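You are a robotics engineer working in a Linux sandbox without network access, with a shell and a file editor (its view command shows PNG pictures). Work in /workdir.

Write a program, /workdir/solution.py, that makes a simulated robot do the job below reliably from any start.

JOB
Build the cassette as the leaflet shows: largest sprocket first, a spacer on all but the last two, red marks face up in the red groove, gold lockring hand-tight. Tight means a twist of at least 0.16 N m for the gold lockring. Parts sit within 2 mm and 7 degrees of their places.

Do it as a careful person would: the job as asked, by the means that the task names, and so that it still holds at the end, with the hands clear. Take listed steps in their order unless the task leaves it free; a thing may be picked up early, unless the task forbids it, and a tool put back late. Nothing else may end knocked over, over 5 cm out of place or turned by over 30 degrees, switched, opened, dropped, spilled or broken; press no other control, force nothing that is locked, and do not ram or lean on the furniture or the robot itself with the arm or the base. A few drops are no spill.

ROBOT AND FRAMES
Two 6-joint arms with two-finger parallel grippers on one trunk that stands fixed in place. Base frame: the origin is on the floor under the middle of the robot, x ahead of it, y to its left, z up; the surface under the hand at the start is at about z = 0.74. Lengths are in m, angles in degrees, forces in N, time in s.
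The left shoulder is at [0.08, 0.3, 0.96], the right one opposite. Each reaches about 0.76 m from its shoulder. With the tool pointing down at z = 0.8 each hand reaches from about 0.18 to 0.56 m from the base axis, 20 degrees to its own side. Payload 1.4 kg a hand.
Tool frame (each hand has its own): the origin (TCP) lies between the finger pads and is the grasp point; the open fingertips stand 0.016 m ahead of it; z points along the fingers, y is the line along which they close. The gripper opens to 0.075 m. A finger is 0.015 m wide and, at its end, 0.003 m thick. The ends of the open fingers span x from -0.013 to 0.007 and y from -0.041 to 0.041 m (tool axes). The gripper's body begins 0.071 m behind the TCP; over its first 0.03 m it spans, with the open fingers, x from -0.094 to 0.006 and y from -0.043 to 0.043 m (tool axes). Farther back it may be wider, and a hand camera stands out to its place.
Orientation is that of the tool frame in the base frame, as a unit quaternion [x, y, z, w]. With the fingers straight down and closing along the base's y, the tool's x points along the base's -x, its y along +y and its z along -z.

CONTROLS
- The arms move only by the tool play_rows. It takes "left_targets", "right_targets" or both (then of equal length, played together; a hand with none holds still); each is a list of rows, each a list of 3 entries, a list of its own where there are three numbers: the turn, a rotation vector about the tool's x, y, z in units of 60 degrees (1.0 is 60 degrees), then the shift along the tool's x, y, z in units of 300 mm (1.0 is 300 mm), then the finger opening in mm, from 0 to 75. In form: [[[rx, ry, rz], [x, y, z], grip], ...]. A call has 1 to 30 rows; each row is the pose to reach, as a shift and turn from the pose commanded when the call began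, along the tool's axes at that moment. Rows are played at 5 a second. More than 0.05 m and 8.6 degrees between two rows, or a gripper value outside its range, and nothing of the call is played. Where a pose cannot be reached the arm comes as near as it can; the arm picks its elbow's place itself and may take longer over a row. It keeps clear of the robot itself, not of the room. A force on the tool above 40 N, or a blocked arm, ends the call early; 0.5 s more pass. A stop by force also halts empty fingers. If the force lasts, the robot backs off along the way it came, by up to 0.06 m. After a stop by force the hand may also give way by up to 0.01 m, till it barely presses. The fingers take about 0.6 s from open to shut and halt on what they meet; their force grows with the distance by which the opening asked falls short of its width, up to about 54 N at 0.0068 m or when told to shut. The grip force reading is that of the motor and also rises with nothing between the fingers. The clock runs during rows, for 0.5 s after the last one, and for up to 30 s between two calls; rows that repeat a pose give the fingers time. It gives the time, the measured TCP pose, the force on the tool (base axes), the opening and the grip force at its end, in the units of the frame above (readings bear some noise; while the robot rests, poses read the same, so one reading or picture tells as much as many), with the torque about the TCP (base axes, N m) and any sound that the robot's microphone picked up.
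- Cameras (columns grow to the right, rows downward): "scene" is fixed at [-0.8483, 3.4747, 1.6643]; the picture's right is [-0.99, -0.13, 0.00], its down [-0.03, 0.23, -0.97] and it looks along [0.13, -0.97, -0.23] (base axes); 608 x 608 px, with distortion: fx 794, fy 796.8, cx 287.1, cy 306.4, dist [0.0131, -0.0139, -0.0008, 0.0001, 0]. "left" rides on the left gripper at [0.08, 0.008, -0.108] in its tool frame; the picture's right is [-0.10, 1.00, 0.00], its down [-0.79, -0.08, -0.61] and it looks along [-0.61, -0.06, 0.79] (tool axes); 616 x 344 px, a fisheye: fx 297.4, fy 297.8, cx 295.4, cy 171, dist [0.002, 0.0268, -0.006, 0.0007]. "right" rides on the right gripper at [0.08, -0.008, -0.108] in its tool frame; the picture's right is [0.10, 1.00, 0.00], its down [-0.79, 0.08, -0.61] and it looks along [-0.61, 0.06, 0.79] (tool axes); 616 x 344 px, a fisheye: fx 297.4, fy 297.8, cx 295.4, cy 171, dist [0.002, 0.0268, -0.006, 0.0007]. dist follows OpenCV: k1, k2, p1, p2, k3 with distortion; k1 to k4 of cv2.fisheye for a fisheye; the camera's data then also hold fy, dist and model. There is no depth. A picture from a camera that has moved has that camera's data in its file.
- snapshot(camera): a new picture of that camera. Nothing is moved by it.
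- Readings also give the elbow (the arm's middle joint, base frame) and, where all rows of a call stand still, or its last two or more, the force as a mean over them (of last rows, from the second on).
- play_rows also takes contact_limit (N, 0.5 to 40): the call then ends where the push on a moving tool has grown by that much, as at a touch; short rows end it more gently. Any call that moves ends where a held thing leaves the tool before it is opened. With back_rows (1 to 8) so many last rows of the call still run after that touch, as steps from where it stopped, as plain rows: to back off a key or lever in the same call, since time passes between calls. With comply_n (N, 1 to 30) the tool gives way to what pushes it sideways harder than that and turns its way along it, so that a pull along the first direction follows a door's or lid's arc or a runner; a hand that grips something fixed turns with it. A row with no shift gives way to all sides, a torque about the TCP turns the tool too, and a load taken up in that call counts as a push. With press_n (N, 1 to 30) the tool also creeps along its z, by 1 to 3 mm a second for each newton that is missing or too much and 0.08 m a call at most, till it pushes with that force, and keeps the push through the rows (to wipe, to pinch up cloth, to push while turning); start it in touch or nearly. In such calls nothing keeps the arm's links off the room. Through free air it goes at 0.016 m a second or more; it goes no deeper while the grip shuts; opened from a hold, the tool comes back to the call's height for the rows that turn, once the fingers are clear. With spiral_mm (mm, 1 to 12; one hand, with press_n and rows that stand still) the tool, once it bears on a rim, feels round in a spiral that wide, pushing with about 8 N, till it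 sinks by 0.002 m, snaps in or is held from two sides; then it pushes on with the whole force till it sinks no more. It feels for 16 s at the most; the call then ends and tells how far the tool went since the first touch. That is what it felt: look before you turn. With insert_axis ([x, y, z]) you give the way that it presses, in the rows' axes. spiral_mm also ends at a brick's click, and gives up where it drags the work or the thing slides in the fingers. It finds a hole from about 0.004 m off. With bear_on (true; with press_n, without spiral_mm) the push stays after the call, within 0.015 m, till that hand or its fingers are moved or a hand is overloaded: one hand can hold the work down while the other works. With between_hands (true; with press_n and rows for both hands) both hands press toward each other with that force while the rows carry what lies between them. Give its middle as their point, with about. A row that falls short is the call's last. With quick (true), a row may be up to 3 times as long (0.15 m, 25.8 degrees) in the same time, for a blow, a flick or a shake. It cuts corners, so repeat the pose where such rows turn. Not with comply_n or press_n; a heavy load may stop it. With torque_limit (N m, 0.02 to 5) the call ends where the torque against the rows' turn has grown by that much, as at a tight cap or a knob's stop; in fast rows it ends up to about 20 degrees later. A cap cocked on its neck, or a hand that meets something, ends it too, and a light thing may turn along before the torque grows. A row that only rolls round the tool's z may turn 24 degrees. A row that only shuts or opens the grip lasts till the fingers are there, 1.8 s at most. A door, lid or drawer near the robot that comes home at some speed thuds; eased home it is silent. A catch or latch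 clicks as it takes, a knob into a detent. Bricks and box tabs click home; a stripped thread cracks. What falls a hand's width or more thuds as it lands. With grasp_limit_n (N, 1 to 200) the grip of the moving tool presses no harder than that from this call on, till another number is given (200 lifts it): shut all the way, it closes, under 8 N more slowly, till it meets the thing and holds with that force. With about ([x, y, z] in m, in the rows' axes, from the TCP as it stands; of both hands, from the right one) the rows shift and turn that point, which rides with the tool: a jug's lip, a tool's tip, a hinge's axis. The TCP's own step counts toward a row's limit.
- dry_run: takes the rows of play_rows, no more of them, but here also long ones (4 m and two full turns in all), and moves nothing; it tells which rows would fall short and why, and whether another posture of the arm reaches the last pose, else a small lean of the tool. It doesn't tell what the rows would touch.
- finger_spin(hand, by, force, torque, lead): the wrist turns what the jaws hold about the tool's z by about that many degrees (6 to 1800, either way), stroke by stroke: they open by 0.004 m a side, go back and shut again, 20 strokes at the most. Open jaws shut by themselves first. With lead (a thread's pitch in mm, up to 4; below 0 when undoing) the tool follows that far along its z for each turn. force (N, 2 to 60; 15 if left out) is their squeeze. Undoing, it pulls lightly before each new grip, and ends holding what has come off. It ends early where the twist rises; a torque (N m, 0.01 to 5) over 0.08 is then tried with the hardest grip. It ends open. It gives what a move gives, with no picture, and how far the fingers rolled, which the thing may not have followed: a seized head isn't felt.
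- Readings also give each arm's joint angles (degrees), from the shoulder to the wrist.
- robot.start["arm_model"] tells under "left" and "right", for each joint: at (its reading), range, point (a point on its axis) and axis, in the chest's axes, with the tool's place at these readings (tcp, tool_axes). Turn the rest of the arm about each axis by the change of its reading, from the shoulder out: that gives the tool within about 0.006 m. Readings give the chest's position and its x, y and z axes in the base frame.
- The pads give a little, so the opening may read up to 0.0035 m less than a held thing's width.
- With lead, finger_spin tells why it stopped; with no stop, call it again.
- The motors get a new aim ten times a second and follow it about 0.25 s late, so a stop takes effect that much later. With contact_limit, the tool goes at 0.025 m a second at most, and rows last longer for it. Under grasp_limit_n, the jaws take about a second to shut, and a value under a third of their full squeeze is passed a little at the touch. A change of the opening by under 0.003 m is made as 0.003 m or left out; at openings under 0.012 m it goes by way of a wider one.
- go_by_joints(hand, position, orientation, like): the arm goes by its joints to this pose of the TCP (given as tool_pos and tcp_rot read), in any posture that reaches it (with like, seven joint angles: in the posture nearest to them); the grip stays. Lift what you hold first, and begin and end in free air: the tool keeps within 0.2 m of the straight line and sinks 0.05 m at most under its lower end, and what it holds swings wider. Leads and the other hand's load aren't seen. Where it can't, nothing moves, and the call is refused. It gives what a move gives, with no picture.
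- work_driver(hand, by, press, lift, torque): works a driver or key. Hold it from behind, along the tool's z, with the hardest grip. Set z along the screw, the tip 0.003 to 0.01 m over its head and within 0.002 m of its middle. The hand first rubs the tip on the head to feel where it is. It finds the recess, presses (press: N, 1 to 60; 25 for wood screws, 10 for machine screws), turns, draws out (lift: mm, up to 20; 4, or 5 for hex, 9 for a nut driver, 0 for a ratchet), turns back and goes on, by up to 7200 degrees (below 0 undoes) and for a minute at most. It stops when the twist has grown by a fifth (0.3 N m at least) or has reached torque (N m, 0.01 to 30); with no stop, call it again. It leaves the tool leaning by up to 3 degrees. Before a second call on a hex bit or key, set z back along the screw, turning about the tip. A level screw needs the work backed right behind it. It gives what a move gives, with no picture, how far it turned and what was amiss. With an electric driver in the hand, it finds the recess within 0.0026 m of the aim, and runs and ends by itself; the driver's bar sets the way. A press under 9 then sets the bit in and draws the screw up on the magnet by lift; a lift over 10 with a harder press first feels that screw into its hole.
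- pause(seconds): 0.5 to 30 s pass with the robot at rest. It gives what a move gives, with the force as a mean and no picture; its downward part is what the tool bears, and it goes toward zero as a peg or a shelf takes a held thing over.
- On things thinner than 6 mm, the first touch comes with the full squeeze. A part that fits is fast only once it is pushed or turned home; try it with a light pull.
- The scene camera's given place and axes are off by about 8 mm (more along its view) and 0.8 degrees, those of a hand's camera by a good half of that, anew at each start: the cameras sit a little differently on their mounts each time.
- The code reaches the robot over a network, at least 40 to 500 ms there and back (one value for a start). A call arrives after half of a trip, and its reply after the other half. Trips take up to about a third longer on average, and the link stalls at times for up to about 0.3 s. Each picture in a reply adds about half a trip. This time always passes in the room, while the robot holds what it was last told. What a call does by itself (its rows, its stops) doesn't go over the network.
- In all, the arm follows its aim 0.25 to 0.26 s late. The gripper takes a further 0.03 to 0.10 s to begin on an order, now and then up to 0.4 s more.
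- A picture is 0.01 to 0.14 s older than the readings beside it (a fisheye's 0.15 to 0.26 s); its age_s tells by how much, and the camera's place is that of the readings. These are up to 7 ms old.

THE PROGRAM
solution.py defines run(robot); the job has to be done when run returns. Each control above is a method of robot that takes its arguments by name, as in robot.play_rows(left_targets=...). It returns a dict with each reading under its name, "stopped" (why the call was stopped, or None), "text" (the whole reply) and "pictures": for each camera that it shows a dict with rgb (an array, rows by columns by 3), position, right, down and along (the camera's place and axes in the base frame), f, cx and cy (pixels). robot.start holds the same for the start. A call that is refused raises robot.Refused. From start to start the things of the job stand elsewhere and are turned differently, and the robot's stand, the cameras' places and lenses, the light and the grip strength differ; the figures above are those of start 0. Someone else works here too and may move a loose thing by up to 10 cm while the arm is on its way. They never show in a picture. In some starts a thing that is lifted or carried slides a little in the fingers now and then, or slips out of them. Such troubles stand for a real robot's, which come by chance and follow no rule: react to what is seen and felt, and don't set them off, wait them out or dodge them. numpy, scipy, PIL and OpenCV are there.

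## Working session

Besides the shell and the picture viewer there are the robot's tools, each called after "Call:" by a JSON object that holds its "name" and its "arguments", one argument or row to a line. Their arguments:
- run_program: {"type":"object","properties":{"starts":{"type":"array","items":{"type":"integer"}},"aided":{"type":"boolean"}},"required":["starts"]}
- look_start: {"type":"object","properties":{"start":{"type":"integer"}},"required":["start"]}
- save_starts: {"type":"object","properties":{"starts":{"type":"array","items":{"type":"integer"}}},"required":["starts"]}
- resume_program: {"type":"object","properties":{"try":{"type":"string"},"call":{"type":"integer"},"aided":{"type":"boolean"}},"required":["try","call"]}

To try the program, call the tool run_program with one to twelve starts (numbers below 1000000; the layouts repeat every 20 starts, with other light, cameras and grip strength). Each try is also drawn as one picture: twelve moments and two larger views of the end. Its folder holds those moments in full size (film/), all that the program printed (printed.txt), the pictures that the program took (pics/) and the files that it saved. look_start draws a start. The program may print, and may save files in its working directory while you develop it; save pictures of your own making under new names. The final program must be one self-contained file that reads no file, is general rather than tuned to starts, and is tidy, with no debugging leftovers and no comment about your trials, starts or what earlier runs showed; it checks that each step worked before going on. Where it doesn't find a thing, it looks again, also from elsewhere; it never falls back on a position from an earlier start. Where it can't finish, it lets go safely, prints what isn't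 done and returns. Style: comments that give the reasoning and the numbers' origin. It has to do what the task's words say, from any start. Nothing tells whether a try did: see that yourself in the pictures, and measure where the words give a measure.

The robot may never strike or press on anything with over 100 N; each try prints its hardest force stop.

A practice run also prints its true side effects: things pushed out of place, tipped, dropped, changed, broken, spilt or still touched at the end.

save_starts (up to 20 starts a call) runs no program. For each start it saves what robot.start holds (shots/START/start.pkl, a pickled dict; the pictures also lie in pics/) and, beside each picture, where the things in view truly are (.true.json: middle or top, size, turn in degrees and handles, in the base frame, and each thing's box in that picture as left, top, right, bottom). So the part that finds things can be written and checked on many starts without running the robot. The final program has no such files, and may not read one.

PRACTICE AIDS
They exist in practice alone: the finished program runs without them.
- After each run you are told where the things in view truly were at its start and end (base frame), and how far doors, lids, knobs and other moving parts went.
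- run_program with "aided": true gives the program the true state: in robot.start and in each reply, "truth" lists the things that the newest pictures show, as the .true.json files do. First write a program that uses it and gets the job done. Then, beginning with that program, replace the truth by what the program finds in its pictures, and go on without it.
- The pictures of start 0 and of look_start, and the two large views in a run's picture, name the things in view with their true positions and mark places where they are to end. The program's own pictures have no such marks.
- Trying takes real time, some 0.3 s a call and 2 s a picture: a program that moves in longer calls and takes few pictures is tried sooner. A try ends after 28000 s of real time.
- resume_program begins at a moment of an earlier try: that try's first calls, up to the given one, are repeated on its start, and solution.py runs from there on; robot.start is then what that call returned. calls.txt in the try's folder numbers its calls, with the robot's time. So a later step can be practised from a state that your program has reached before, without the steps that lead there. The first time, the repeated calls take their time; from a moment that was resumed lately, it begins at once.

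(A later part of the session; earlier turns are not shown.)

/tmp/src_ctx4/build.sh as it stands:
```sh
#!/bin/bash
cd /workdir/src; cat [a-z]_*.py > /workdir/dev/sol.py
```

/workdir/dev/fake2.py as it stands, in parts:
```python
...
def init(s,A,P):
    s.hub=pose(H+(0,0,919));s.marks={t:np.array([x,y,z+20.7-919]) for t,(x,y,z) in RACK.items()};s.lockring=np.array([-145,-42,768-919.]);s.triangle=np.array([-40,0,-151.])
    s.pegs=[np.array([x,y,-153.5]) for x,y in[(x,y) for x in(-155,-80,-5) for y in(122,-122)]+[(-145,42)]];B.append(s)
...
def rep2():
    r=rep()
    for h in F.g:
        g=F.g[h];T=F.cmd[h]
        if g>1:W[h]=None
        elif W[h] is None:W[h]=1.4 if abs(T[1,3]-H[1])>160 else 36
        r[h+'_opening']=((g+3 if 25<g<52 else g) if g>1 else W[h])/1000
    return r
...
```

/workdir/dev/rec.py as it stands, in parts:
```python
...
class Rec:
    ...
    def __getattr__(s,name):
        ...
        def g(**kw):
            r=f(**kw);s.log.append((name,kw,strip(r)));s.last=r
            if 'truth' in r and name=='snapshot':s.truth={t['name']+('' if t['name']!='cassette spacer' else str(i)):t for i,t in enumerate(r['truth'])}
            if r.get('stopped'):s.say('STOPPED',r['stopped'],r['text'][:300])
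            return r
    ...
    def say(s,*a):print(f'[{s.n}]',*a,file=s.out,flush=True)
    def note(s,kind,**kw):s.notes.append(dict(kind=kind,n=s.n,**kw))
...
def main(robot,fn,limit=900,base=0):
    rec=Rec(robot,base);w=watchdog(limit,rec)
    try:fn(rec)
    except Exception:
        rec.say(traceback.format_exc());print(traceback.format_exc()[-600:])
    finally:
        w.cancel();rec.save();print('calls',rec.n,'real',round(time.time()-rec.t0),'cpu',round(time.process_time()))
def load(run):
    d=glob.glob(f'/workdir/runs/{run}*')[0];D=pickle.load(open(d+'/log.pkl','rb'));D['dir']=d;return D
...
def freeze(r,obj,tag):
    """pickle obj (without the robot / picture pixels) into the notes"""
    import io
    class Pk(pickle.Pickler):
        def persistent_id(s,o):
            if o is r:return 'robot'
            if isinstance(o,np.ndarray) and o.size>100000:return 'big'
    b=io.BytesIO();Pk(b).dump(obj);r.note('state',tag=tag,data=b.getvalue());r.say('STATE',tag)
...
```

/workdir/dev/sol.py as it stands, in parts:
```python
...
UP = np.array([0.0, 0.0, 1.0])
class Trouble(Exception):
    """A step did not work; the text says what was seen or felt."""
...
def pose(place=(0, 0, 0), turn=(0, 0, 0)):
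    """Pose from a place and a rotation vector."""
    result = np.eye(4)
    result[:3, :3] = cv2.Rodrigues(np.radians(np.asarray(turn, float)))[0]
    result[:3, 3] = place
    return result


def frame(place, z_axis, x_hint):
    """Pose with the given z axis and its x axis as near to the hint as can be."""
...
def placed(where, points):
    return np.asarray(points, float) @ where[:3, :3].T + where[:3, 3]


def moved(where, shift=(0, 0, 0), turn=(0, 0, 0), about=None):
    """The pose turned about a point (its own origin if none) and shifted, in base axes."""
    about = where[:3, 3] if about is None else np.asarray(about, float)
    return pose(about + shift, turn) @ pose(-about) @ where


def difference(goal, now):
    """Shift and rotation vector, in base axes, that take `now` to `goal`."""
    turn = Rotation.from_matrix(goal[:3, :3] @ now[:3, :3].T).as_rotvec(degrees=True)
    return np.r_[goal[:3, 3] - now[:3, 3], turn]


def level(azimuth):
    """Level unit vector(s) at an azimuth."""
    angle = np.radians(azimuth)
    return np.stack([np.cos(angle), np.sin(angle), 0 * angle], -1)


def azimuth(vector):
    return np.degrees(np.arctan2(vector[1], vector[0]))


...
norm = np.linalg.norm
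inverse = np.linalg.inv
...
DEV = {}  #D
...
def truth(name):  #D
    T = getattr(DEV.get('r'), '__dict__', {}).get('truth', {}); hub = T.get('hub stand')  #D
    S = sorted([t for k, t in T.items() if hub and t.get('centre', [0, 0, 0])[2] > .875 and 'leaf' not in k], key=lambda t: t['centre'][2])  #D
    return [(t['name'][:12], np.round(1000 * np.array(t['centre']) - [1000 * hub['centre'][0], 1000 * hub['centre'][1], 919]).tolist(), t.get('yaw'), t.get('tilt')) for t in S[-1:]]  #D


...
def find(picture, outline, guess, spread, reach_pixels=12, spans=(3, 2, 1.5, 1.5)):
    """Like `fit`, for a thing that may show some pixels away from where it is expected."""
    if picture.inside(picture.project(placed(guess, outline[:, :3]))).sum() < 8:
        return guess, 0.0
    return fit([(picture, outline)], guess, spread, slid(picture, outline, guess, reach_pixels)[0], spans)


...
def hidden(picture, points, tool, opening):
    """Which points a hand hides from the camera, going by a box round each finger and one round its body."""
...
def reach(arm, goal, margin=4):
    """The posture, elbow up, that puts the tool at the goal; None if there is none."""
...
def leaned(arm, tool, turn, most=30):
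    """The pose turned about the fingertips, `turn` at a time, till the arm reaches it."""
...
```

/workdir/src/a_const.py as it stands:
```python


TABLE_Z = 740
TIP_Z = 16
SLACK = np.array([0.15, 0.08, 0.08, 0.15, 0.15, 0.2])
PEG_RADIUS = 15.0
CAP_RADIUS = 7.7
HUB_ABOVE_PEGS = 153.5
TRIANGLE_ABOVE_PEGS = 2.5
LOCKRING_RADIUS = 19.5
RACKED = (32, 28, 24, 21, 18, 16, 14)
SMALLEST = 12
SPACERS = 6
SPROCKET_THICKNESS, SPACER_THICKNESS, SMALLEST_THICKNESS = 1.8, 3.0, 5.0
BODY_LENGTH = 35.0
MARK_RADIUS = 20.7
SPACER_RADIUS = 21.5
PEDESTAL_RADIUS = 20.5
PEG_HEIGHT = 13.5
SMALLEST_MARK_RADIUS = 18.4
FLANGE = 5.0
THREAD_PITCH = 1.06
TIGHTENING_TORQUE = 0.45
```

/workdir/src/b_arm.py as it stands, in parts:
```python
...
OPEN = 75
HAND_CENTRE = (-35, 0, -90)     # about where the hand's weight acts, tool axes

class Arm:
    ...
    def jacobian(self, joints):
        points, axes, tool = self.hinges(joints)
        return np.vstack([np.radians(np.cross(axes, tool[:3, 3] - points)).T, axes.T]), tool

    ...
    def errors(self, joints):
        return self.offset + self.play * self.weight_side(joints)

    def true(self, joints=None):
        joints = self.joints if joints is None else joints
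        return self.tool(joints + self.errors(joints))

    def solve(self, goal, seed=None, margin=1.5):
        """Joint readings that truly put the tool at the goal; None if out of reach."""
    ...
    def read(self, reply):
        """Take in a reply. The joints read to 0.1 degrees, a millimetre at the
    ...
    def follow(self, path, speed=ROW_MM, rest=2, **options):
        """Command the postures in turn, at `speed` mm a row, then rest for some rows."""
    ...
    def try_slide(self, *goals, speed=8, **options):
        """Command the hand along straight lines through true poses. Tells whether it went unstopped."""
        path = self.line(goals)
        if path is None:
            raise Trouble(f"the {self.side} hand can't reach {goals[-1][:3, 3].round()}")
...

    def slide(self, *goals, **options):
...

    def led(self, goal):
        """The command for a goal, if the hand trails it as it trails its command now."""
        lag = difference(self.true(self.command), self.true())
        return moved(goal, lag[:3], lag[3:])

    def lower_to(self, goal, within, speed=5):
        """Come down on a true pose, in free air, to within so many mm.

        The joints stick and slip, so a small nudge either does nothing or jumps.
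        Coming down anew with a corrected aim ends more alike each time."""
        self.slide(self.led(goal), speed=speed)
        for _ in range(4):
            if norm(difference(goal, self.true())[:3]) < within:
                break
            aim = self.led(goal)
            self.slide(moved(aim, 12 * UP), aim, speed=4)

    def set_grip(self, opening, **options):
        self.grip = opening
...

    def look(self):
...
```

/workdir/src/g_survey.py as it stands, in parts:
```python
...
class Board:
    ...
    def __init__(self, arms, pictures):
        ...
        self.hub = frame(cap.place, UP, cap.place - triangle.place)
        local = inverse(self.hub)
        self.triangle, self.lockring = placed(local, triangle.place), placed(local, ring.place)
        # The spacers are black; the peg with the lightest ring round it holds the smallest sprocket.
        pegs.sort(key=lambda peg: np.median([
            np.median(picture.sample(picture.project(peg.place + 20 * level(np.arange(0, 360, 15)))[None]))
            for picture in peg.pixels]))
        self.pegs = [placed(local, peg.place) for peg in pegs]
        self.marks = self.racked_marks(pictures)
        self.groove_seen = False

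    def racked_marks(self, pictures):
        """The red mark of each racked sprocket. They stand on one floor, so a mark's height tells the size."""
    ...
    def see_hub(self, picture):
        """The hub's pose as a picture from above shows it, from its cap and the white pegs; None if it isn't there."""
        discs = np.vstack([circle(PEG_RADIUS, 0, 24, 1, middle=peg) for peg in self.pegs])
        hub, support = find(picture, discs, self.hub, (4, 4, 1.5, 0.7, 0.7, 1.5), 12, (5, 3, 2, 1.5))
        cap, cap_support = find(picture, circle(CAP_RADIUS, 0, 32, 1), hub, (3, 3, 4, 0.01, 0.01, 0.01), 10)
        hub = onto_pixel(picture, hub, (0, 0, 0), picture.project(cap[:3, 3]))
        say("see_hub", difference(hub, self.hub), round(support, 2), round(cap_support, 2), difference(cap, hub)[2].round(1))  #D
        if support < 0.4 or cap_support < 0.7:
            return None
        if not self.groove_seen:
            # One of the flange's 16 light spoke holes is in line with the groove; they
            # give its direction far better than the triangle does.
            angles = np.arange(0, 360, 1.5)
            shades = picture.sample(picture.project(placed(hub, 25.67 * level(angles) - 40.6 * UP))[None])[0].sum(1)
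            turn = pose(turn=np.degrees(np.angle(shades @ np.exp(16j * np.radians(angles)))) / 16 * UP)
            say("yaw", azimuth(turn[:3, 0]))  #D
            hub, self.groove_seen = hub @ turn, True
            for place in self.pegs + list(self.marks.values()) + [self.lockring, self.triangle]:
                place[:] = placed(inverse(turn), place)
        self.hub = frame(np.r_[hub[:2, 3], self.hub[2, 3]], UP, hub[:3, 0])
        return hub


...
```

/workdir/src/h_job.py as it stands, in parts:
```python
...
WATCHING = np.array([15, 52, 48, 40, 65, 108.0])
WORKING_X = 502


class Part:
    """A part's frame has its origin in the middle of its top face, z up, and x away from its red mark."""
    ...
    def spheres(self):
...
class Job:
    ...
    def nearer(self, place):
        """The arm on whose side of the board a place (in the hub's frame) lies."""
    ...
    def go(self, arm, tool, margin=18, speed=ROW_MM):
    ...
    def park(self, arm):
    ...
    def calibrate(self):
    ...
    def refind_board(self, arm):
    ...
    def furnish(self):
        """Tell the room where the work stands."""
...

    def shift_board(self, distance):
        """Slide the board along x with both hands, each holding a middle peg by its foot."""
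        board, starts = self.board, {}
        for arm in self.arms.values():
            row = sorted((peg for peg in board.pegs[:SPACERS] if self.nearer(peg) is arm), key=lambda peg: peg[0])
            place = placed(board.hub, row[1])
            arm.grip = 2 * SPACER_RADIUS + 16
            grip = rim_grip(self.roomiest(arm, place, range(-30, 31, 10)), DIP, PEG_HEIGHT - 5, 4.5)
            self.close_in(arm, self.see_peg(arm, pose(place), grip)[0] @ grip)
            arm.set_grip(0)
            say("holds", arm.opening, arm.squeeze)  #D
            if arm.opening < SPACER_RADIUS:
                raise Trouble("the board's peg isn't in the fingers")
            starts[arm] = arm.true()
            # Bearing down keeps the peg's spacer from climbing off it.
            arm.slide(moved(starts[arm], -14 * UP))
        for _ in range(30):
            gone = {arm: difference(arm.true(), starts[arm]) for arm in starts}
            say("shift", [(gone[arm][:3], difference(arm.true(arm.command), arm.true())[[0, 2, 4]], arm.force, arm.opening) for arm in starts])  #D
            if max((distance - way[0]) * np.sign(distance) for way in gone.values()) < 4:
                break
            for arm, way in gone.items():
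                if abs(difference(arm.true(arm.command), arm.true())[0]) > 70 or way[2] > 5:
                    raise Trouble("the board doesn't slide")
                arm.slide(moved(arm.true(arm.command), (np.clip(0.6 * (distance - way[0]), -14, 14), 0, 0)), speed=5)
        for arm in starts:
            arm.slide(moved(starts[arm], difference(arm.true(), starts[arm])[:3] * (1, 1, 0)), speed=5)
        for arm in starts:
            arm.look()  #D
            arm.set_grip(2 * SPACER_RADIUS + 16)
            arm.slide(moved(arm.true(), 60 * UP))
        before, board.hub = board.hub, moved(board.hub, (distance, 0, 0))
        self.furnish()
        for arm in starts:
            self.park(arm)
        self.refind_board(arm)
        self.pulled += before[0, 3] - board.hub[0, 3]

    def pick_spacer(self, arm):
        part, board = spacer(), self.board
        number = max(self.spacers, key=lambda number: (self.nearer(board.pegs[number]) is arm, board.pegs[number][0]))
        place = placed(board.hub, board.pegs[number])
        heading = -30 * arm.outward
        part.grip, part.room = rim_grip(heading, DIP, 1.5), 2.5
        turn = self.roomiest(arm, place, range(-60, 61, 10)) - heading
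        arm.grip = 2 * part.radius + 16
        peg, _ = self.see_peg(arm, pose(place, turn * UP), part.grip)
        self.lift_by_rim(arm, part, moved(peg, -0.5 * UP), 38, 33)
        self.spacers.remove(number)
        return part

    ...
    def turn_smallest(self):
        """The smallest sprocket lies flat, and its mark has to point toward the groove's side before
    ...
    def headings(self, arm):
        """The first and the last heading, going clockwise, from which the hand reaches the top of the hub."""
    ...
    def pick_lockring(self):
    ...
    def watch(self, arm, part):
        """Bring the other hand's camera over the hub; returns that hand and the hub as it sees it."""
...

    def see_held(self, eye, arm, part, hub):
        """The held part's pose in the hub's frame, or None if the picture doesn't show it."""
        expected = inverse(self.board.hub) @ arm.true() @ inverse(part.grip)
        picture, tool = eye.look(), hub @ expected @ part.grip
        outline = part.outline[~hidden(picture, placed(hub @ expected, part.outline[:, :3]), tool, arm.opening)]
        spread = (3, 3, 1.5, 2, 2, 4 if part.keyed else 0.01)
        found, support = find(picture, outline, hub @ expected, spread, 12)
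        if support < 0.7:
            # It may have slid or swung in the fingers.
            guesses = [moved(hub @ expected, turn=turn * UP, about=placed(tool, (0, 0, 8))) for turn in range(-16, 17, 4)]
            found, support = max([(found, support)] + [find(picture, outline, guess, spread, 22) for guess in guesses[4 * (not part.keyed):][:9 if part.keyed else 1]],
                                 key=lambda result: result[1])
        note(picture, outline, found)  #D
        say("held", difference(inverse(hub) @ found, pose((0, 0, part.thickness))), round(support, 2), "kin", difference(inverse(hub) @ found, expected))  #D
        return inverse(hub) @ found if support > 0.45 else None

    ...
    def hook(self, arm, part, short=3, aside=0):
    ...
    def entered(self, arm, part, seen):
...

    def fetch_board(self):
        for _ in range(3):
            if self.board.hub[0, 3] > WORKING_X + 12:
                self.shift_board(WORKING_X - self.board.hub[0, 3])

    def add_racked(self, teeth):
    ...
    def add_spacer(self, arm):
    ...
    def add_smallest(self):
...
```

View /workdir/view/a.png

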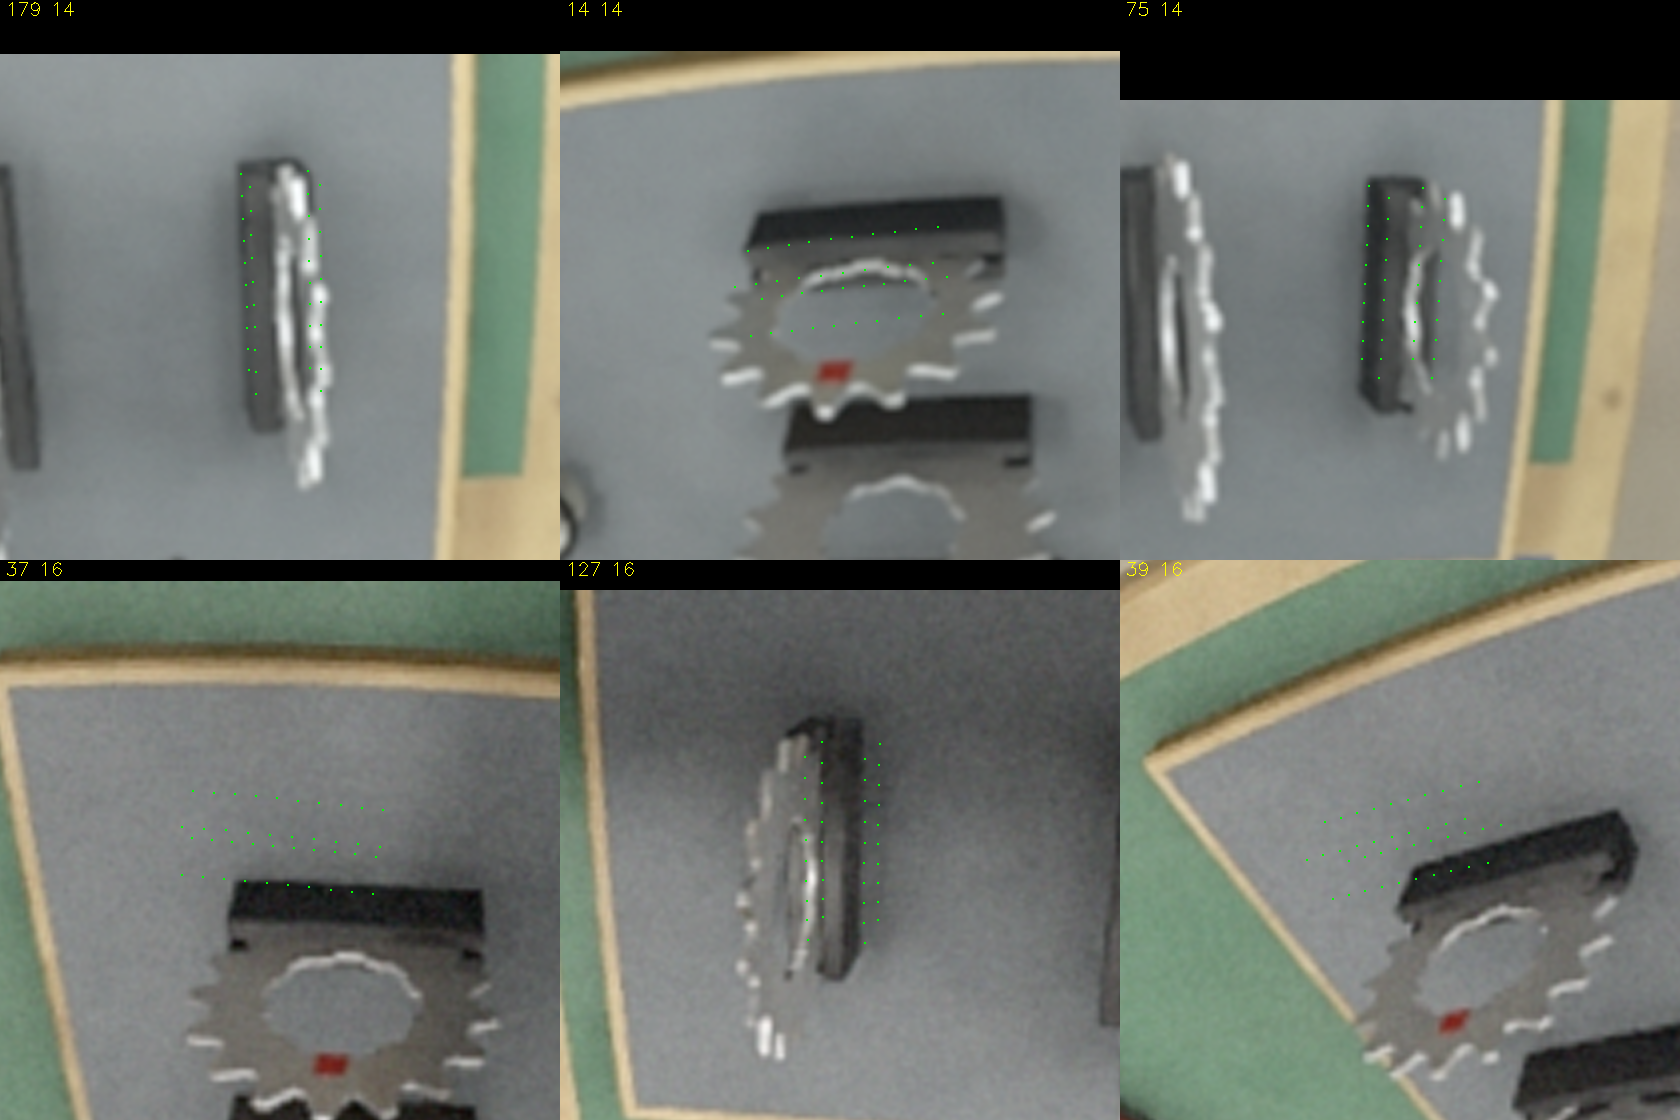

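```bash
cd /workdir
python - <<'E'
s=open('src/b_arm.py').read()
a=s.index("    def led(self");b=s.index("    def lower_to(")
s=s[:a]+'''    def lag(self):
        return difference(self.true(self.command), self.true())

    def led(self, goal, lag=None):
        """The command for a goal, if the hand trails it as it trails its command now."""
        lag = self.lag() if lag is None else lag
        return moved(goal, lag[:3], lag[3:])

    def pushing(self, goal, force):
        """The joint command with which the soft joints hold the hand at the goal while it exerts a force."""
        joints = self.solve(goal)
        if joints is None:
            raise Trouble(f"the {self.side} hand can't reach {goal[:3, 3].round()}")
        torques = np.degrees(force @ self.jacobian(joints + self.errors(joints))[0][:3]) / 1000
        return np.clip(joints + torques / STIFFNESS, self.low + 0.7, self.high - 0.7)

'''+s[b:]
s=s.replace("HAND_CENTRE = (","STIFFNESS = np.array([1.4, 1.4, 1.45, 0.25, 0.18, 0.17])       # N m a degree; torque readings over the joints' lag\nHAND_CENTRE = (")
open('src/b_arm.py','w').write(s)

s=open('src/g_survey.py').read()
s=s.replace("""        self.marks = self.racked_marks(pictures)
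""","""        self.marks = self.racked_marks(pictures)
        self.racks = list(self.marks.values())
""").replace("self.pegs + list(self.marks.values()) + [","self.pegs + self.racks + [")
open('src/g_survey.py','w').write(s)

s=open('src/h_job.py').read()
a=s.index("    def shift_board(self");b=s.index("    def pick_spacer(")
s=s[:a]+'''    def shift_board(self, distance):
        """Slide the board along x, each hand holding the nearest rack on its side from above."""
        board, starts, way = self.board, {}, np.array([np.sign(distance), 0, 0])
        for arm in self.arms.values():
            rack = min((rack for rack in board.racks if self.nearer(rack) is arm), key=lambda rack: rack[0])
            tips = placed(board.hub, np.r_[rack[:2], -HUB_ABOVE_PEGS - PEG_HEIGHT + 7])
            tool = frame(tips + TIP_Z * UP, -UP, -arm.outward * board.hub[:3, 1])
            arm.grip = RACK_THICKNESS + 24
            self.go(arm, moved(tool, 95 * UP))
            arm.slide(arm.led(moved(tool, 20 * UP)), speed=12)
            arm.lower_to(tool, 2.5)
            arm.set_grip(0)
            say("holds", arm.opening, arm.squeeze, difference(arm.true(), tool))  #D
            arm.look()  #D
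            if abs(arm.opening - RACK_THICKNESS) > 6:
                raise Trouble("the board's rack isn't in the fingers")
            starts[arm] = arm.true()

        def gone(arm):
            return difference(arm.true(), starts[arm])[:3] @ way

        # Each hand's force grows till its side of the board keeps up; together they need about 14 N.
        forces, aim = {arm: 4.0 for arm in starts}, 0
        for _ in range(30):
            if min(map(gone, starts)) > abs(distance) - 4 or max(forces.values()) > 25:
                break
            for arm in starts:
                forces[arm] += np.clip((aim - gone(arm) - 2) / 4, -2, 2)
            aim = min(min(map(gone, starts)) + 16, abs(distance))
            for arm in starts:
                arm.follow([arm.pushing(moved(starts[arm], aim * way), forces[arm] * way)], speed=5)
            say("shift", round(aim), [(round(forces[arm], 1), difference(arm.true(), starts[arm]).round(1).tolist(), arm.force) for arm in starts])  #D
        shift = np.mean([gone(arm) for arm in starts]) * way
        for arm in starts:
            arm.slide(moved(starts[arm], difference(arm.true(), starts[arm])[:3] * (1, 1, 0)), speed=8)
        for arm in starts:
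            arm.look()  #D
            arm.set_grip(RACK_THICKNESS + 24)
            arm.slide(moved(arm.true(), 95 * UP), speed=12)
        before, board.hub = board.hub, moved(board.hub, shift)
        self.furnish()
        for arm in starts:
            self.park(arm)
        self.refind_board(arm)
        self.pulled += before[0, 3] - board.hub[0, 3]

'''+s[b:]

a=s.index("    def see_held(self");b=s.index("    def fetch_board(")
s=s[:a]+'''    def held_pose(self, arm, part):
        """Where the arm's readings put the held part, in the hub's frame."""
        return inverse(self.board.hub) @ arm.true() @ inverse(part.grip)

    def see_held(self, eye, arm, part, hub):
        """The held part's pose in the hub's frame, or None if the picture doesn't show it."""
        expected, picture = hub @ self.held_pose(arm, part), eye.look()
        tool = expected @ part.grip
        outline = part.outline[~hidden(picture, placed(expected, part.outline[:, :3]), tool, arm.opening)]
        spread = (3, 3, 1.5, 2, 2, 4 if part.keyed else 0.01)
        results = [find(picture, outline, expected, spread, 12)]
        if results[0][1] < 0.7:
            # It may have slid or swung in the fingers.
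            for turn in range(-16, 17, 4) if part.keyed else [0]:
                results.append(find(picture, outline, moved(expected, turn=turn * UP, about=placed(tool, (0, 0, 8))), spread, 22))
        found, support = max(results, key=lambda result: result[1])
        note(picture, outline, found)  #D
        say("held", difference(inverse(hub) @ found, pose((0, 0, part.thickness))), round(support, 2), "kin", difference(found, expected), arm.force)  #D
        return inverse(hub) @ found if support > 0.45 else None

    def over_hub(self, part, rise, ahead=0, aside=0, tilt=0):
        """The tool's pose that puts the part's underside so high above the hub; `ahead`
        counts away from the hand, and `tilt` lowers the side that is next to the hand."""
        hub = self.board.hub
        forward = level(azimuth((hub @ part.grip)[:3, 2]))
        left = np.cross(UP, forward)
        return moved(hub @ pose((0, 0, part.thickness)) @ part.grip,
                     rise * UP + ahead * forward + aside * left, -tilt * left, hub[:3, 3])

    def enter(self, arm, part, eye, hub, path, entered):
        """Get the held part started on the hub. Returns how the hand trails its command in free air."""
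        self.go(arm, self.over_hub(part, 25), 12, 25)
        for attempt in range(8):
            arm.slide(arm.led(self.over_hub(part, 7)), speed=5)
            seen, lag = self.see_held(eye, arm, part, hub), arm.lag()
            if seen is None:
                raise Trouble(f"the {part.name} isn't seen in the fingers")
            part.grip = inverse(self.board.hub @ seen) @ arm.true()
            arm.slide(*[arm.led(leaned(arm, self.over_hub(part, *step), -self.board.hub[:3, 1] * -1), lag) for step in path], speed=2.5)
            seen = self.see_held(eye, arm, part, hub)
            say("height", round(self.held_pose(arm, part)[2, 3] - part.thickness, 1))  #D
            if self.held_pose(arm, part)[2, 3] < part.thickness - 7 or seen is not None and entered(seen):
                return lag
            arm.slide(self.over_hub(part, 5), self.over_hub(part, 20), speed=5)
        raise Trouble(f"the {part.name} doesn't go onto the hub")

    def put_on(self, arm, part):
        self.room.load[arm.side] = part.spheres()
        eye, hub = self.watch(arm, part)
        lag = self.enter(arm, part, eye, hub, HOOKING, lambda seen: norm(seen[:2, 3]) < 2 and seen[2, 3] < part.thickness - 2.3)
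        lowest = self.top + part.room
        # Near the shoulder the wrist can't hold the hand level all the way down; the part drops the rest.
        rise = next(rise for rise in np.arange(lowest - 2, 9, 2) if reach(arm, arm.led(self.over_hub(part, rise), lag), 2) is not None)
        down = self.over_hub(part, rise)
        arm.slide(arm.led(down, lag), speed=3)
        say("down", round(self.held_pose(arm, part)[2, 3] - part.thickness, 1), "aim", lowest, rise, arm.force, arm.torque)  #D
        arm.look()  #D
        back = -level(azimuth(down[:3, 2]))
        dip = np.cross(back, UP)
        if arm.opening < 10:
            arm.set_grip(7)
            away = [leaned(arm, moved(down, 26 * back, 6 * dip, placed(down, (0, 0, TIP_Z))), dip)]
            away.append(leaned(arm, moved(away[0], 45 * back + 20 * UP, 10 * dip), dip))
        else:
            arm.set_grip(min(2 * part.radius + 10, OPEN))
            away = [moved(down, 15 * back + 12 * UP), moved(down, 80 * back + (20 - lowest) * UP)]
        self.room.load[arm.side] = None
        arm.slide(away[0], speed=4)
        arm.slide(away[1], speed=10)
        arm.look()  #D
        self.top += part.thickness
        picture = eye.look()
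        seat = hub @ pose((0, 0, self.top))
        found, support = find(picture, part.outline, seat, (1, 1, 8, 3, 3, 3 if part.keyed else 0.01), 6)
        note(picture, part.outline, found)  #D
        say("SEATED", part.name, difference(inverse(seat) @ found, np.eye(4)), round(support, 2), truth(part.name))  #D
        self.furnish()

    def add_lockring(self):
        arm, part = self.pick_lockring()
        self.room.load[arm.side] = part.spheres()
        eye, hub = self.watch(arm, part)
        lag = self.enter(arm, part, eye, hub, STIRRING, lambda seen: norm(seen[:2, 3]) < 1.7)
        arm.slide(arm.led(self.over_hub(part, -7), lag), speed=4)
        self.park(eye)
        self.room.load[arm.side] = None
        self.screw_down(arm, part)

    def screw_down(self, arm, part):
        """Turn the lockring clockwise, stroke by stroke, till it is tight."""
        axis, start = self.board.hub[:3, 3], self.over_hub(part, -1)
        heading = azimuth(start[:3, 2])
        sweep, wide = heading - self.headings(arm)[1], 2 * part.radius + 15

        def round_hub(tool, first, last):
            return [moved(tool, turn=-angle * UP, about=axis) for angle in np.linspace(first, last, 10)]

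        def stroke_with(tool):
            before = arm.true()
            free = arm.try_slide(*round_hub(moved(tool, -5 * UP), 0, sweep), speed=30, torque_limit=STROKE_TORQUE)
            say("stroke", free, round(difference(before, arm.true())[5]), arm.opening, arm.torque, arm.lag())  #D
            return free, difference(before, arm.true())[5]

        def swing_back():
            arm.set_grip(wide)
            above = moved(start, 12 * UP)
            arm.slide(*round_hub(above, heading - azimuth(arm.true()[:3, 2]), -3), above, speed=40)

        def feel_top():
            """The tool's pose when the fingertips rest on the ring's top face."""
            arm.set_grip(28)
            arm.slide(arm.led(moved(start, -8 * UP)), speed=3)
            touch = moved(start, difference(arm.true(), start)[2] * UP)
            say("touch", difference(arm.true(), start), arm.force, arm.lag())  #D
            arm.look()  #D
            arm.slide(moved(start, 12 * UP))
            arm.set_grip(wide)
            return touch

        def regrip(tool):
            for attempt in range(4):
                arm.slide(arm.led(moved(tool, 8 * UP)))
                arm.lower_to(moved(tool, -0.7 * attempt * UP), 1.8)
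                arm.set_grip(0)
                say("regrip", arm.opening, difference(arm.true(), tool))  #D
                if 2 * part.radius - 6 < arm.opening < 2 * part.radius + 1:
                    return
                swing_back()
            raise Trouble("the lockring's flange isn't in the fingers")

        def twist():
            """Twist further by small steps; tells whether the ring held the torque without following."""
            before, idle = arm.true(), arm.torque[2]
            for _ in range(8):
                arm.slide(moved(arm.true(arm.command), turn=-2.5 * UP, about=axis), rest=3)
                torque = idle - arm.torque[2] if True else 0
                say("twist", arm.torque, arm.force, difference(before, arm.true())[5].round(1), arm.opening)  #D
                if abs(torque) > TIGHTENING_TORQUE:
                    return arm.opening > part.radius
            return False

        stroke_with(start)
        swing_back()
        first = top = feel_top()
        for _ in range(30):
            # The flange is 5 mm thick, and the fingertips have to stay clear of the sprocket under it.
            tool = moved(top, -3.7 * UP)
            regrip(tool)
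            arm.look()  #D
            free, angle = stroke_with(tool)
            top = moved(top, -angle / 360 * THREAD_PITCH * UP)
            swing_back()
            if not free:
                top = feel_top()
                say("descent", difference(first, top)[2], DEV["r"].truth.get("gold lockring") if DEV and "truth" in DEV["r"].__dict__ else "")  #D
                regrip(moved(top, -3.4 * UP))
                arm.look()  #D
                tight = twist()
                swing_back()
                if tight and difference(first, top)[2] > 3.5:
                    return arm.slide(moved(arm.true(), 30 * UP))
        raise Trouble("the lockring doesn't get tight")

'''+s[b:]
s=s.replace("WORKING_X = 502\n","""WORKING_X = 502
HOOKING = [(3, -3, 0, 6), (-8, -3, 0, 6), (-10, 3, 0, 5), (-12, 2, 0, 0), (-13, -3, 0, 0)]
STIRRING = [(3, 0, 0), (-8, 0, 0)] + [(-8, *(3.5 * level(angle)[:2])) for angle in range(0, 361, 45)] + [(-8, 0, 0), (-8, -10, 0)]
""").replace("-self.board.hub[:3, 1] * -1","self.board.hub[:3, 1]")
open('src/h_job.py','w').write(s)
s=open('src/a_const.py').read()
s=s.replace("TIGHTENING_TORQUE = 0.45","STROKE_TORQUE, TIGHTENING_TORQUE = 0.3, 0.4\nRACK_THICKNESS = 13.0")
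open('src/a_const.py','w').write(s)
s=open('dev/rec.py').read()
s=s.replace("            if r.get('stopped'):","            for k in r:\n                if not any(w in k for w in('left','right','chest','time','text','taken','truth','pictures','stopped','arm_model')):s.say('NEWKEY',k,str(r[k])[:150])\n            if r.get('stopped'):").replace("r['stopped'],r['text'][:300]","r['stopped'],r['text'].split(chr(10))[0][:200]")
open('dev/rec.py','w').write(s)
s=open('dev/fake2.py').read()
s=s.replace("s.lockring=np","s.racks=list(s.marks.values());s.lockring=np").replace("W[h]=1.4 if abs(T[1,3]-H[1])>160 else 36","W[h]=(1.4 if T[2,3]>790 else 13) if abs(T[1,3]-H[1])>160 else 36")
open('dev/fake2.py','w').write(s)
E
cat > solution.py <<'E'
import sys;sys.path.insert(0,'/workdir/dev')
from hook import *
def job(r):
    hook(r);J=Job(r);J.calibrate();rec.freeze(r,J,'survey')
    x,y=J.board.hub[:2,3]
    J.fetch_board()
    if x>580:
        rec.freeze(r,J,'pulled');J.shift_board(J.pulled-10);return
    J.turn_smallest();rec.freeze(r,J,'ready')
    for n in RACKED:
        a=J.add_racked(n);rec.freeze(r,J,n)
        if n!=14:J.add_spacer(a);rec.freeze(r,J,f's{n}')
    J.add_smallest();rec.freeze(r,J,12);J.add_lockring()
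def run(robot):rec.main(robot,job,4500)
E
src/build.sh; for L in A D; do timeout 140 python dev/fake2.py $L | tail -4; grep -c . /tmp/log.txt; grep shift /tmp/log.txt | head -3 | cut -c1-200; done
```

```text
calls 120 real 1 cpu 1
18
[70] shift 16 [(np.float64(3.5), [-39.2, -0.8, -5.1, -0.1, 4.8, -1.0], array([-0.4, -0.1, -0.6])), (np.float64(3.5), [-39.0, 0.2, -5.4, -0.1, 4.8, 1.0], array([-0.7, -0.4,  0.1]))]
[72] shift 55 [(np.float64(1.5), [-65.1, -0.3, -2.2, -0.0, 2.1, -0.4], array([-0.4, -0.1, -0.6])), (np.float64(1.5), [-65.1, 0.0, -2.4, -0.1, 2.1, 0.5], array([-0.7, -0.4,  0.1]))]
[74] shift 81 [(np.float64(-0.5), [-77.7, 0.1, 0.8, 0.0, -0.7, 0.1], array([-0.4, -0.1, -0.6])), (np.float64(-0.5), [-77.7, 0.0, 0.8, 0.1, -0.7, -0.2], array([-0.7, -0.4,  0.1]))]
    raise Trouble("the lockring doesn't get tight")
sol.Trouble: the lockring doesn't get tight

calls 709 real 18 cpu 18
258
```

Call:
{"name": "run_program", "arguments": {
  "starts": [44,42,43,41],
  "aided": true
}}

```text
start 44: the program ran to its end; ended at 305 s after 148 calls; force stops 0; side effects: none; picture: runs/024_start44/film.png
truly, at the start (base frame, m): thirty-two-tooth sprocket middle [0.636, 0.265, 0.822], turned -90.0 degrees; cassette spacer middle [0.446, 0.142, 0.763], turned -90.0 degrees; twenty-eight-tooth sprocket middle [0.616, -0.225, 0.814], turned -90.0 degrees; cassette spacer middle [0.521, 0.142, 0.763], turned -90.0 degrees; twenty-four-tooth sprocket middle [0.566, 0.265, 0.806], turned -90.0 degrees; cassette spacer middle [0.596, 0.142, 0.763], turned -90.0 degrees; twenty-one-tooth sprocket middle [0.536, -0.225, 0.8], turned -90.0 degrees; cassette spacer middle [0.446, -0.102, 0.763], turned -90.0 degrees; eighteen-tooth sprocket middle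 [0.501, 0.264, 0.795], turned -90.0 degrees; cassette spacer middle [0.521, -0.102, 0.763], turned -90.0 degrees; sixteen-tooth sprocket middle [0.461, -0.227, 0.791], turned -90.0 degrees; cassette spacer middle [0.596, -0.102, 0.763], turned -90.0 degrees; fourteen-tooth sprocket middle [0.441, 0.263, 0.787], turned -90.0 degrees; twelve-tooth sprocket middle [0.456, 0.062, 0.764], turned -90.0 degrees; gold lockring middle [0.456, -0.022, 0.764], turned -90.0 degrees; red t-shirt middle [0.558, -0.526, 0.77], its own corners (two of the hem, then the upper outer ends) [[0.651, -0.453, 0.743], [0.514, -0.489, 0.742], [0.518, -0.509, 0.754], [0.641, -0.537, 0.741]], the middle of its top edge [0.498, -0.561, 0.745], 19% lying open
truly, at the end (base frame, m): thirty-two-tooth sprocket middle [0.626, 0.262, 0.822], turned -90.0 degrees; cassette spacer middle [0.435, 0.139, 0.763], turned -90.0 degrees; twenty-eight-tooth sprocket middle [0.606, -0.228, 0.814], turned -90.0 degrees; cassette spacer middle [0.51, 0.139, 0.763], turned -90.0 degrees; twenty-four-tooth sprocket middle [0.555, 0.262, 0.806], turned -90.0 degrees; cassette spacer middle [0.585, 0.139, 0.763], turned -90.0 degrees; twenty-one-tooth sprocket middle [0.525, -0.228, 0.8], turned -90.0 degrees; cassette spacer middle [0.435, -0.105, 0.763], turned -90.0 degrees; eighteen-tooth sprocket middle [0.489, 0.261, 0.795], turned -90.0 degrees; cassette spacer middle [0.51, -0.105, 0.763], turned -90.0 degrees; sixteen-tooth sprocket middle [0.45, -0.23, 0.791], turned -90.0 degrees; cassette spacer middle [0.585, -0.105, 0.763], turned -90.0 degrees; fourteen-tooth sprocket middle [0.429, 0.264, 0.787], turned -90.0 degrees; twelve-tooth sprocket middle [0.445, 0.059, 0.764], turned -90.0 degrees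; gold lockring middle [0.445, -0.025, 0.764], turned -90.0 degrees; cassette parts board middle [0.535, 0.017, 0.758], turned -90.0 degrees
calls 148 real 756 cpu 7

start 42: the program ran to its end; ended at 271 s after 112 calls; force stops 0; side effects: none; picture: runs/024_start42/film.png
truly, at the start (base frame, m): thirty-two-tooth sprocket middle [0.586, 0.215, 0.822], turned -90.0 degrees; cassette spacer middle [0.396, 0.092, 0.763], turned -90.0 degrees; twenty-eight-tooth sprocket middle [0.566, -0.275, 0.814], turned -90.0 degrees; cassette spacer middle [0.471, 0.092, 0.763], turned -90.0 degrees; twenty-four-tooth sprocket middle [0.516, 0.215, 0.806], turned -90.0 degrees; cassette spacer middle [0.546, 0.092, 0.763], turned -90.0 degrees; twenty-one-tooth sprocket middle [0.486, -0.275, 0.8], turned -90.0 degrees; cassette spacer middle [0.396, -0.152, 0.763], turned -90.0 degrees; eighteen-tooth sprocket middle [0.451, 0.214, 0.795], turned -90.0 degrees; cassette spacer middle [0.471, -0.152, 0.763], turned -90.0 degrees; sixteen-tooth sprocket middle [0.411, -0.277, 0.791], turned -90.0 degrees; cassette spacer middle [0.546, -0.152, 0.763], turned -90.0 degrees; fourteen-tooth sprocket middle [0.391, 0.213, 0.787], turned -90.0 degrees; twelve-tooth sprocket middle [0.406, 0.012, 0.764], turned -90.0 degrees; gold lockring middle [0.406, -0.072, 0.764], turned -90.0 degrees; red t-shirt middle [0.508, -0.576, 0.77], its own corners (two of the hem, then the upper outer ends) [[0.601, -0.503, 0.743], [0.464, -0.539, 0.742], [0.468, -0.559, 0.754], [0.591, -0.587, 0.741]], the middle of its top edge [0.448, -0.611, 0.745], 19% lying open
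truly, at the end (base frame, m): thirty-two-tooth sprocket middle [0.538, 0.214, 0.822], turned -90.0 degrees; cassette spacer middle [0.349, 0.091, 0.763], turned -90.0 degrees; twenty-eight-tooth sprocket middle [0.519, -0.276, 0.814], turned -90.0 degrees; cassette spacer middle [0.424, 0.091, 0.763], turned -90.0 degrees; twenty-four-tooth sprocket middle [0.468, 0.214, 0.806], turned -90.0 degrees; cassette spacer middle [0.499, 0.091, 0.763], turned -90.0 degrees; twenty-one-tooth sprocket middle [0.439, -0.276, 0.8], turned -90.0 degrees; cassette spacer middle [0.349, -0.153, 0.763], turned -90.0 degrees; eighteen-tooth sprocket middle [0.403, 0.213, 0.795], turned -90.0 degrees; cassette spacer middle [0.424, -0.153, 0.763], turned -90.0 degrees; sixteen-tooth sprocket middle [0.364, -0.278, 0.791], turned -90.0 degrees; cassette spacer middle [0.499, -0.153, 0.763], turned -90.0 degrees; fourteen-tooth sprocket middle [0.343, 0.212, 0.787], turned -90.0 degrees; twelve-tooth sprocket middle [0.36, 0.01, 0.764], turned 96.0 degrees; gold lockring middle [0.359, -0.073, 0.764], turned -90.0 degrees; hub stand middle [0.504, -0.031, 0.835], turned -90.0 degrees
Traceback (most recent call last):
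  File "/workdir/dev/rec.py", line 35, in main
    try:fn(rec)
        ~~^^^^^
  File "solution.py", line 11, in job
    a=J.add_racked(n);rec.freeze(r,J,n)
  File "/workdir/dev/sol.py", line 1549, in add_racked
    arm, part = self.pick_racked(teeth)
                ~~~~~~~~~~~~~~~~^^^^^^^
  File "/workdir/dev/sol.py", line 1338, in pick_racked
    raise Trouble(f"the {part.name} isn't in its rack")
sol.Trouble: the 32-tooth sprocket isn't in its rack

calls 112 real 452 cpu 6

start 43: the program ran to its end; ended at 548 s after 258 calls; force stops 0; side effects: cs sprocket is still touched; picture: runs/024_start43/film.png
truly, at the start (base frame, m): thirty-two-tooth sprocket middle [0.536, 0.215, 0.822], turned -90.0 degrees; cassette spacer middle [0.346, 0.092, 0.763], turned -90.0 degrees; twenty-eight-tooth sprocket middle [0.516, -0.275, 0.814], turned -90.0 degrees; cassette spacer middle [0.421, 0.092, 0.763], turned -90.0 degrees; twenty-four-tooth sprocket middle [0.466, 0.215, 0.806], turned -90.0 degrees; cassette spacer middle [0.496, 0.092, 0.763], turned -90.0 degrees; twenty-one-tooth sprocket middle [0.436, -0.275, 0.8], turned -90.0 degrees; cassette spacer middle [0.346, -0.152, 0.763], turned -90.0 degrees; eighteen-tooth sprocket middle [0.401, 0.214, 0.795], turned -90.0 degrees; cassette spacer middle [0.421, -0.152, 0.763], turned -90.0 degrees; sixteen-tooth sprocket middle [0.361, -0.277, 0.791], turned -90.0 degrees; cassette spacer middle [0.496, -0.152, 0.763], turned -90.0 degrees; fourteen-tooth sprocket middle [0.341, 0.213, 0.787], turned -90.0 degrees; twelve-tooth sprocket middle [0.356, 0.012, 0.764], turned -90.0 degrees; gold lockring middle [0.356, -0.072, 0.764], turned -90.0 degrees; hub stand middle [0.501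, -0.03, 0.835], turned -90.0 degrees
truly, at the end (base frame, m): thirty-two-tooth sprocket middle [0.501, -0.03, 0.885], turned 90.0 degrees; cassette spacer middle [0.346, 0.092, 0.763], turned -90.0 degrees; twenty-eight-tooth sprocket middle [0.501, -0.03, 0.89], turned 90.0 degrees; cassette spacer middle [0.501, -0.03, 0.897], turned -96.0 degrees; twenty-four-tooth sprocket middle [0.501, -0.03, 0.894], turned 91.0 degrees; twenty-one-tooth sprocket middle [0.594, -0.09, 0.928], turned 35.0 degrees; cassette spacer middle [0.346, -0.152, 0.763], turned -90.0 degrees; eighteen-tooth sprocket middle [0.401, 0.214, 0.795], turned -90.0 degrees; cassette spacer middle [0.421, -0.152, 0.763], turned -90.0 degrees; sixteen-tooth sprocket middle [0.361, -0.277, 0.791], turned -90.0 degrees; cassette spacer middle [0.501, -0.03, 0.892], turned -80.0 degrees; fourteen-tooth sprocket middle [0.341, 0.213, 0.787], turned -90.0 degrees; twelve-tooth sprocket middle [0.358, 0.012, 0.764], turned 95.0 degrees; gold lockring middle [0.356, -0.072, 0.764], turned -90.0 degrees; hub stand middle [0.501, -0.03, 0.835], turned -90.0 degrees; cassette leaflet middle [0.716, -0.03, 0.873], turned -90.0 degrees
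r(arm, part, eye, hub, HOOKING, lambda seen: norm(seen[:2, 3]) < 2 and seen[2, 3] < part.thickness - 2.3)
  File "/workdir/dev/sol.py", line 1413, in enter
    arm.slide(arm.led(self.over_hub(part, 7)), speed=5)
    ~~~~~~~~~^^^^^^^^^^^^^^^^^^^^^^^^^^^^^^^^^^^^^^^^^^
  File "/workdir/dev/sol.py", line 281, in slide
    if not self.try_slide(*goals, **options):
           ~~~~~~~~~~~~~~^^^^^^^^^^^^^^^^^^^
  File "/workdir/dev/sol.py", line 277, in try_slide
    raise Trouble(f"the {self.side} hand can't reach {goals[-1][:3, 3].round()}")
sol.Trouble: the right hand can't reach [372.  47. 922.]

calls 258 real 870 cpu 12

start 41: the program ran to its end; ended at 729 s after 288 calls; force stops 0; side effects: none; picture: runs/024_start41/film.png
truly, at the start (base frame, m): thirty-two-tooth sprocket middle [0.536, 0.265, 0.822], turned -90.0 degrees; cassette spacer middle [0.346, 0.142, 0.763], turned -90.0 degrees; twenty-eight-tooth sprocket middle [0.516, -0.225, 0.814], turned -90.0 degrees; cassette spacer middle [0.421, 0.142, 0.763], turned -90.0 degrees; twenty-four-tooth sprocket middle [0.466, 0.265, 0.806], turned -90.0 degrees; cassette spacer middle [0.496, 0.142, 0.763], turned -90.0 degrees; twenty-one-tooth sprocket middle [0.436, -0.225, 0.8], turned -90.0 degrees; cassette spacer middle [0.346, -0.102, 0.763], turned -90.0 degrees; eighteen-tooth sprocket middle [0.401, 0.264, 0.795], turned -90.0 degrees; cassette spacer middle [0.421, -0.102, 0.763], turned -90.0 degrees; sixteen-tooth sprocket middle [0.361, -0.227, 0.791], turned -90.0 degrees; cassette spacer middle [0.496, -0.102, 0.763], turned -90.0 degrees; fourteen-tooth sprocket middle [0.341, 0.263, 0.787], turned -90.0 degrees; twelve-tooth sprocket middle [0.356, 0.062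, 0.764], turned -90.0 degrees; gold lockring middle [0.356, -0.022, 0.764], turned -90.0 degrees; red t-shirt middle [0.458, -0.526, 0.77], its own corners (two of the hem, then the upper outer ends) [[0.551, -0.453, 0.743], [0.414, -0.489, 0.742], [0.418, -0.509, 0.754], [0.541, -0.537, 0.741]], the middle of its top edge [0.398, -0.561, 0.745], 19% lying open
truly, at the end (base frame, m): thirty-two-tooth sprocket middle [0.501, 0.02, 0.885], turned 90.0 degrees; cassette spacer middle [0.346, 0.142, 0.763], turned -90.0 degrees; twenty-eight-tooth sprocket middle [0.501, 0.02, 0.89], turned 90.0 degrees; twenty-four-tooth sprocket middle [0.501, 0.02, 0.894], turned 90.0 degrees; twenty-one-tooth sprocket middle [0.501, 0.02, 0.899], turned 91.0 degrees; cassette spacer middle [0.346, -0.102, 0.763], turned -90.0 degrees; eighteen-tooth sprocket middle [0.382, 0.209, 0.764], turned -24.0 degrees; cassette spacer middle [0.501, 0.02, 0.901], turned -81.0 degrees; sixteen-tooth sprocket middle [0.361, -0.226, 0.791], turned -90.0 degrees; fourteen-tooth sprocket middle [0.341, 0.263, 0.787], turned -90.0 degrees; twelve-tooth sprocket middle [0.355, 0.061, 0.764], turned 80.0 degrees; gold lockring middle [0.356, -0.022, 0.764], turned -90.0 degrees; hub stand middle [0.501, 0.02, 0.835], turned -90.0 degrees; cassette leaflet middle [0.716, 0.02, 0.873], turned -90.0 degrees; cassette parts board middle [0.446, 0.02, 0.758], turned -90.0 degrees
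n put_on
    lag = self.enter(arm, part, eye, hub, HOOKING, lambda seen: norm(seen[:2, 3]) < 2 and seen[2, 3] < part.thickness - 2.3)
  File "/workdir/dev/sol.py", line 1411, in enter
    self.go(arm, self.over_hub(part, 25), 12, 25)
    ~~~~~~~^^^^^^^^^^^^^^^^^^^^^^^^^^^^^^^^^^^^^^
  File "/workdir/dev/sol.py", line 1073, in go
    self.room.travel(arm, posture, margin, speed)
    ~~~~~~~~~~~~~~~~^^^^^^^^^^^^^^^^^^^^^^^^^^^^^
  File "/workdir/dev/sol.py", line 696, in travel
    raise Trouble(f"the {arm.side} hand met something on its way")
sol.Trouble: the left hand met something on its way

calls 288 real 1078 cpu 14
```

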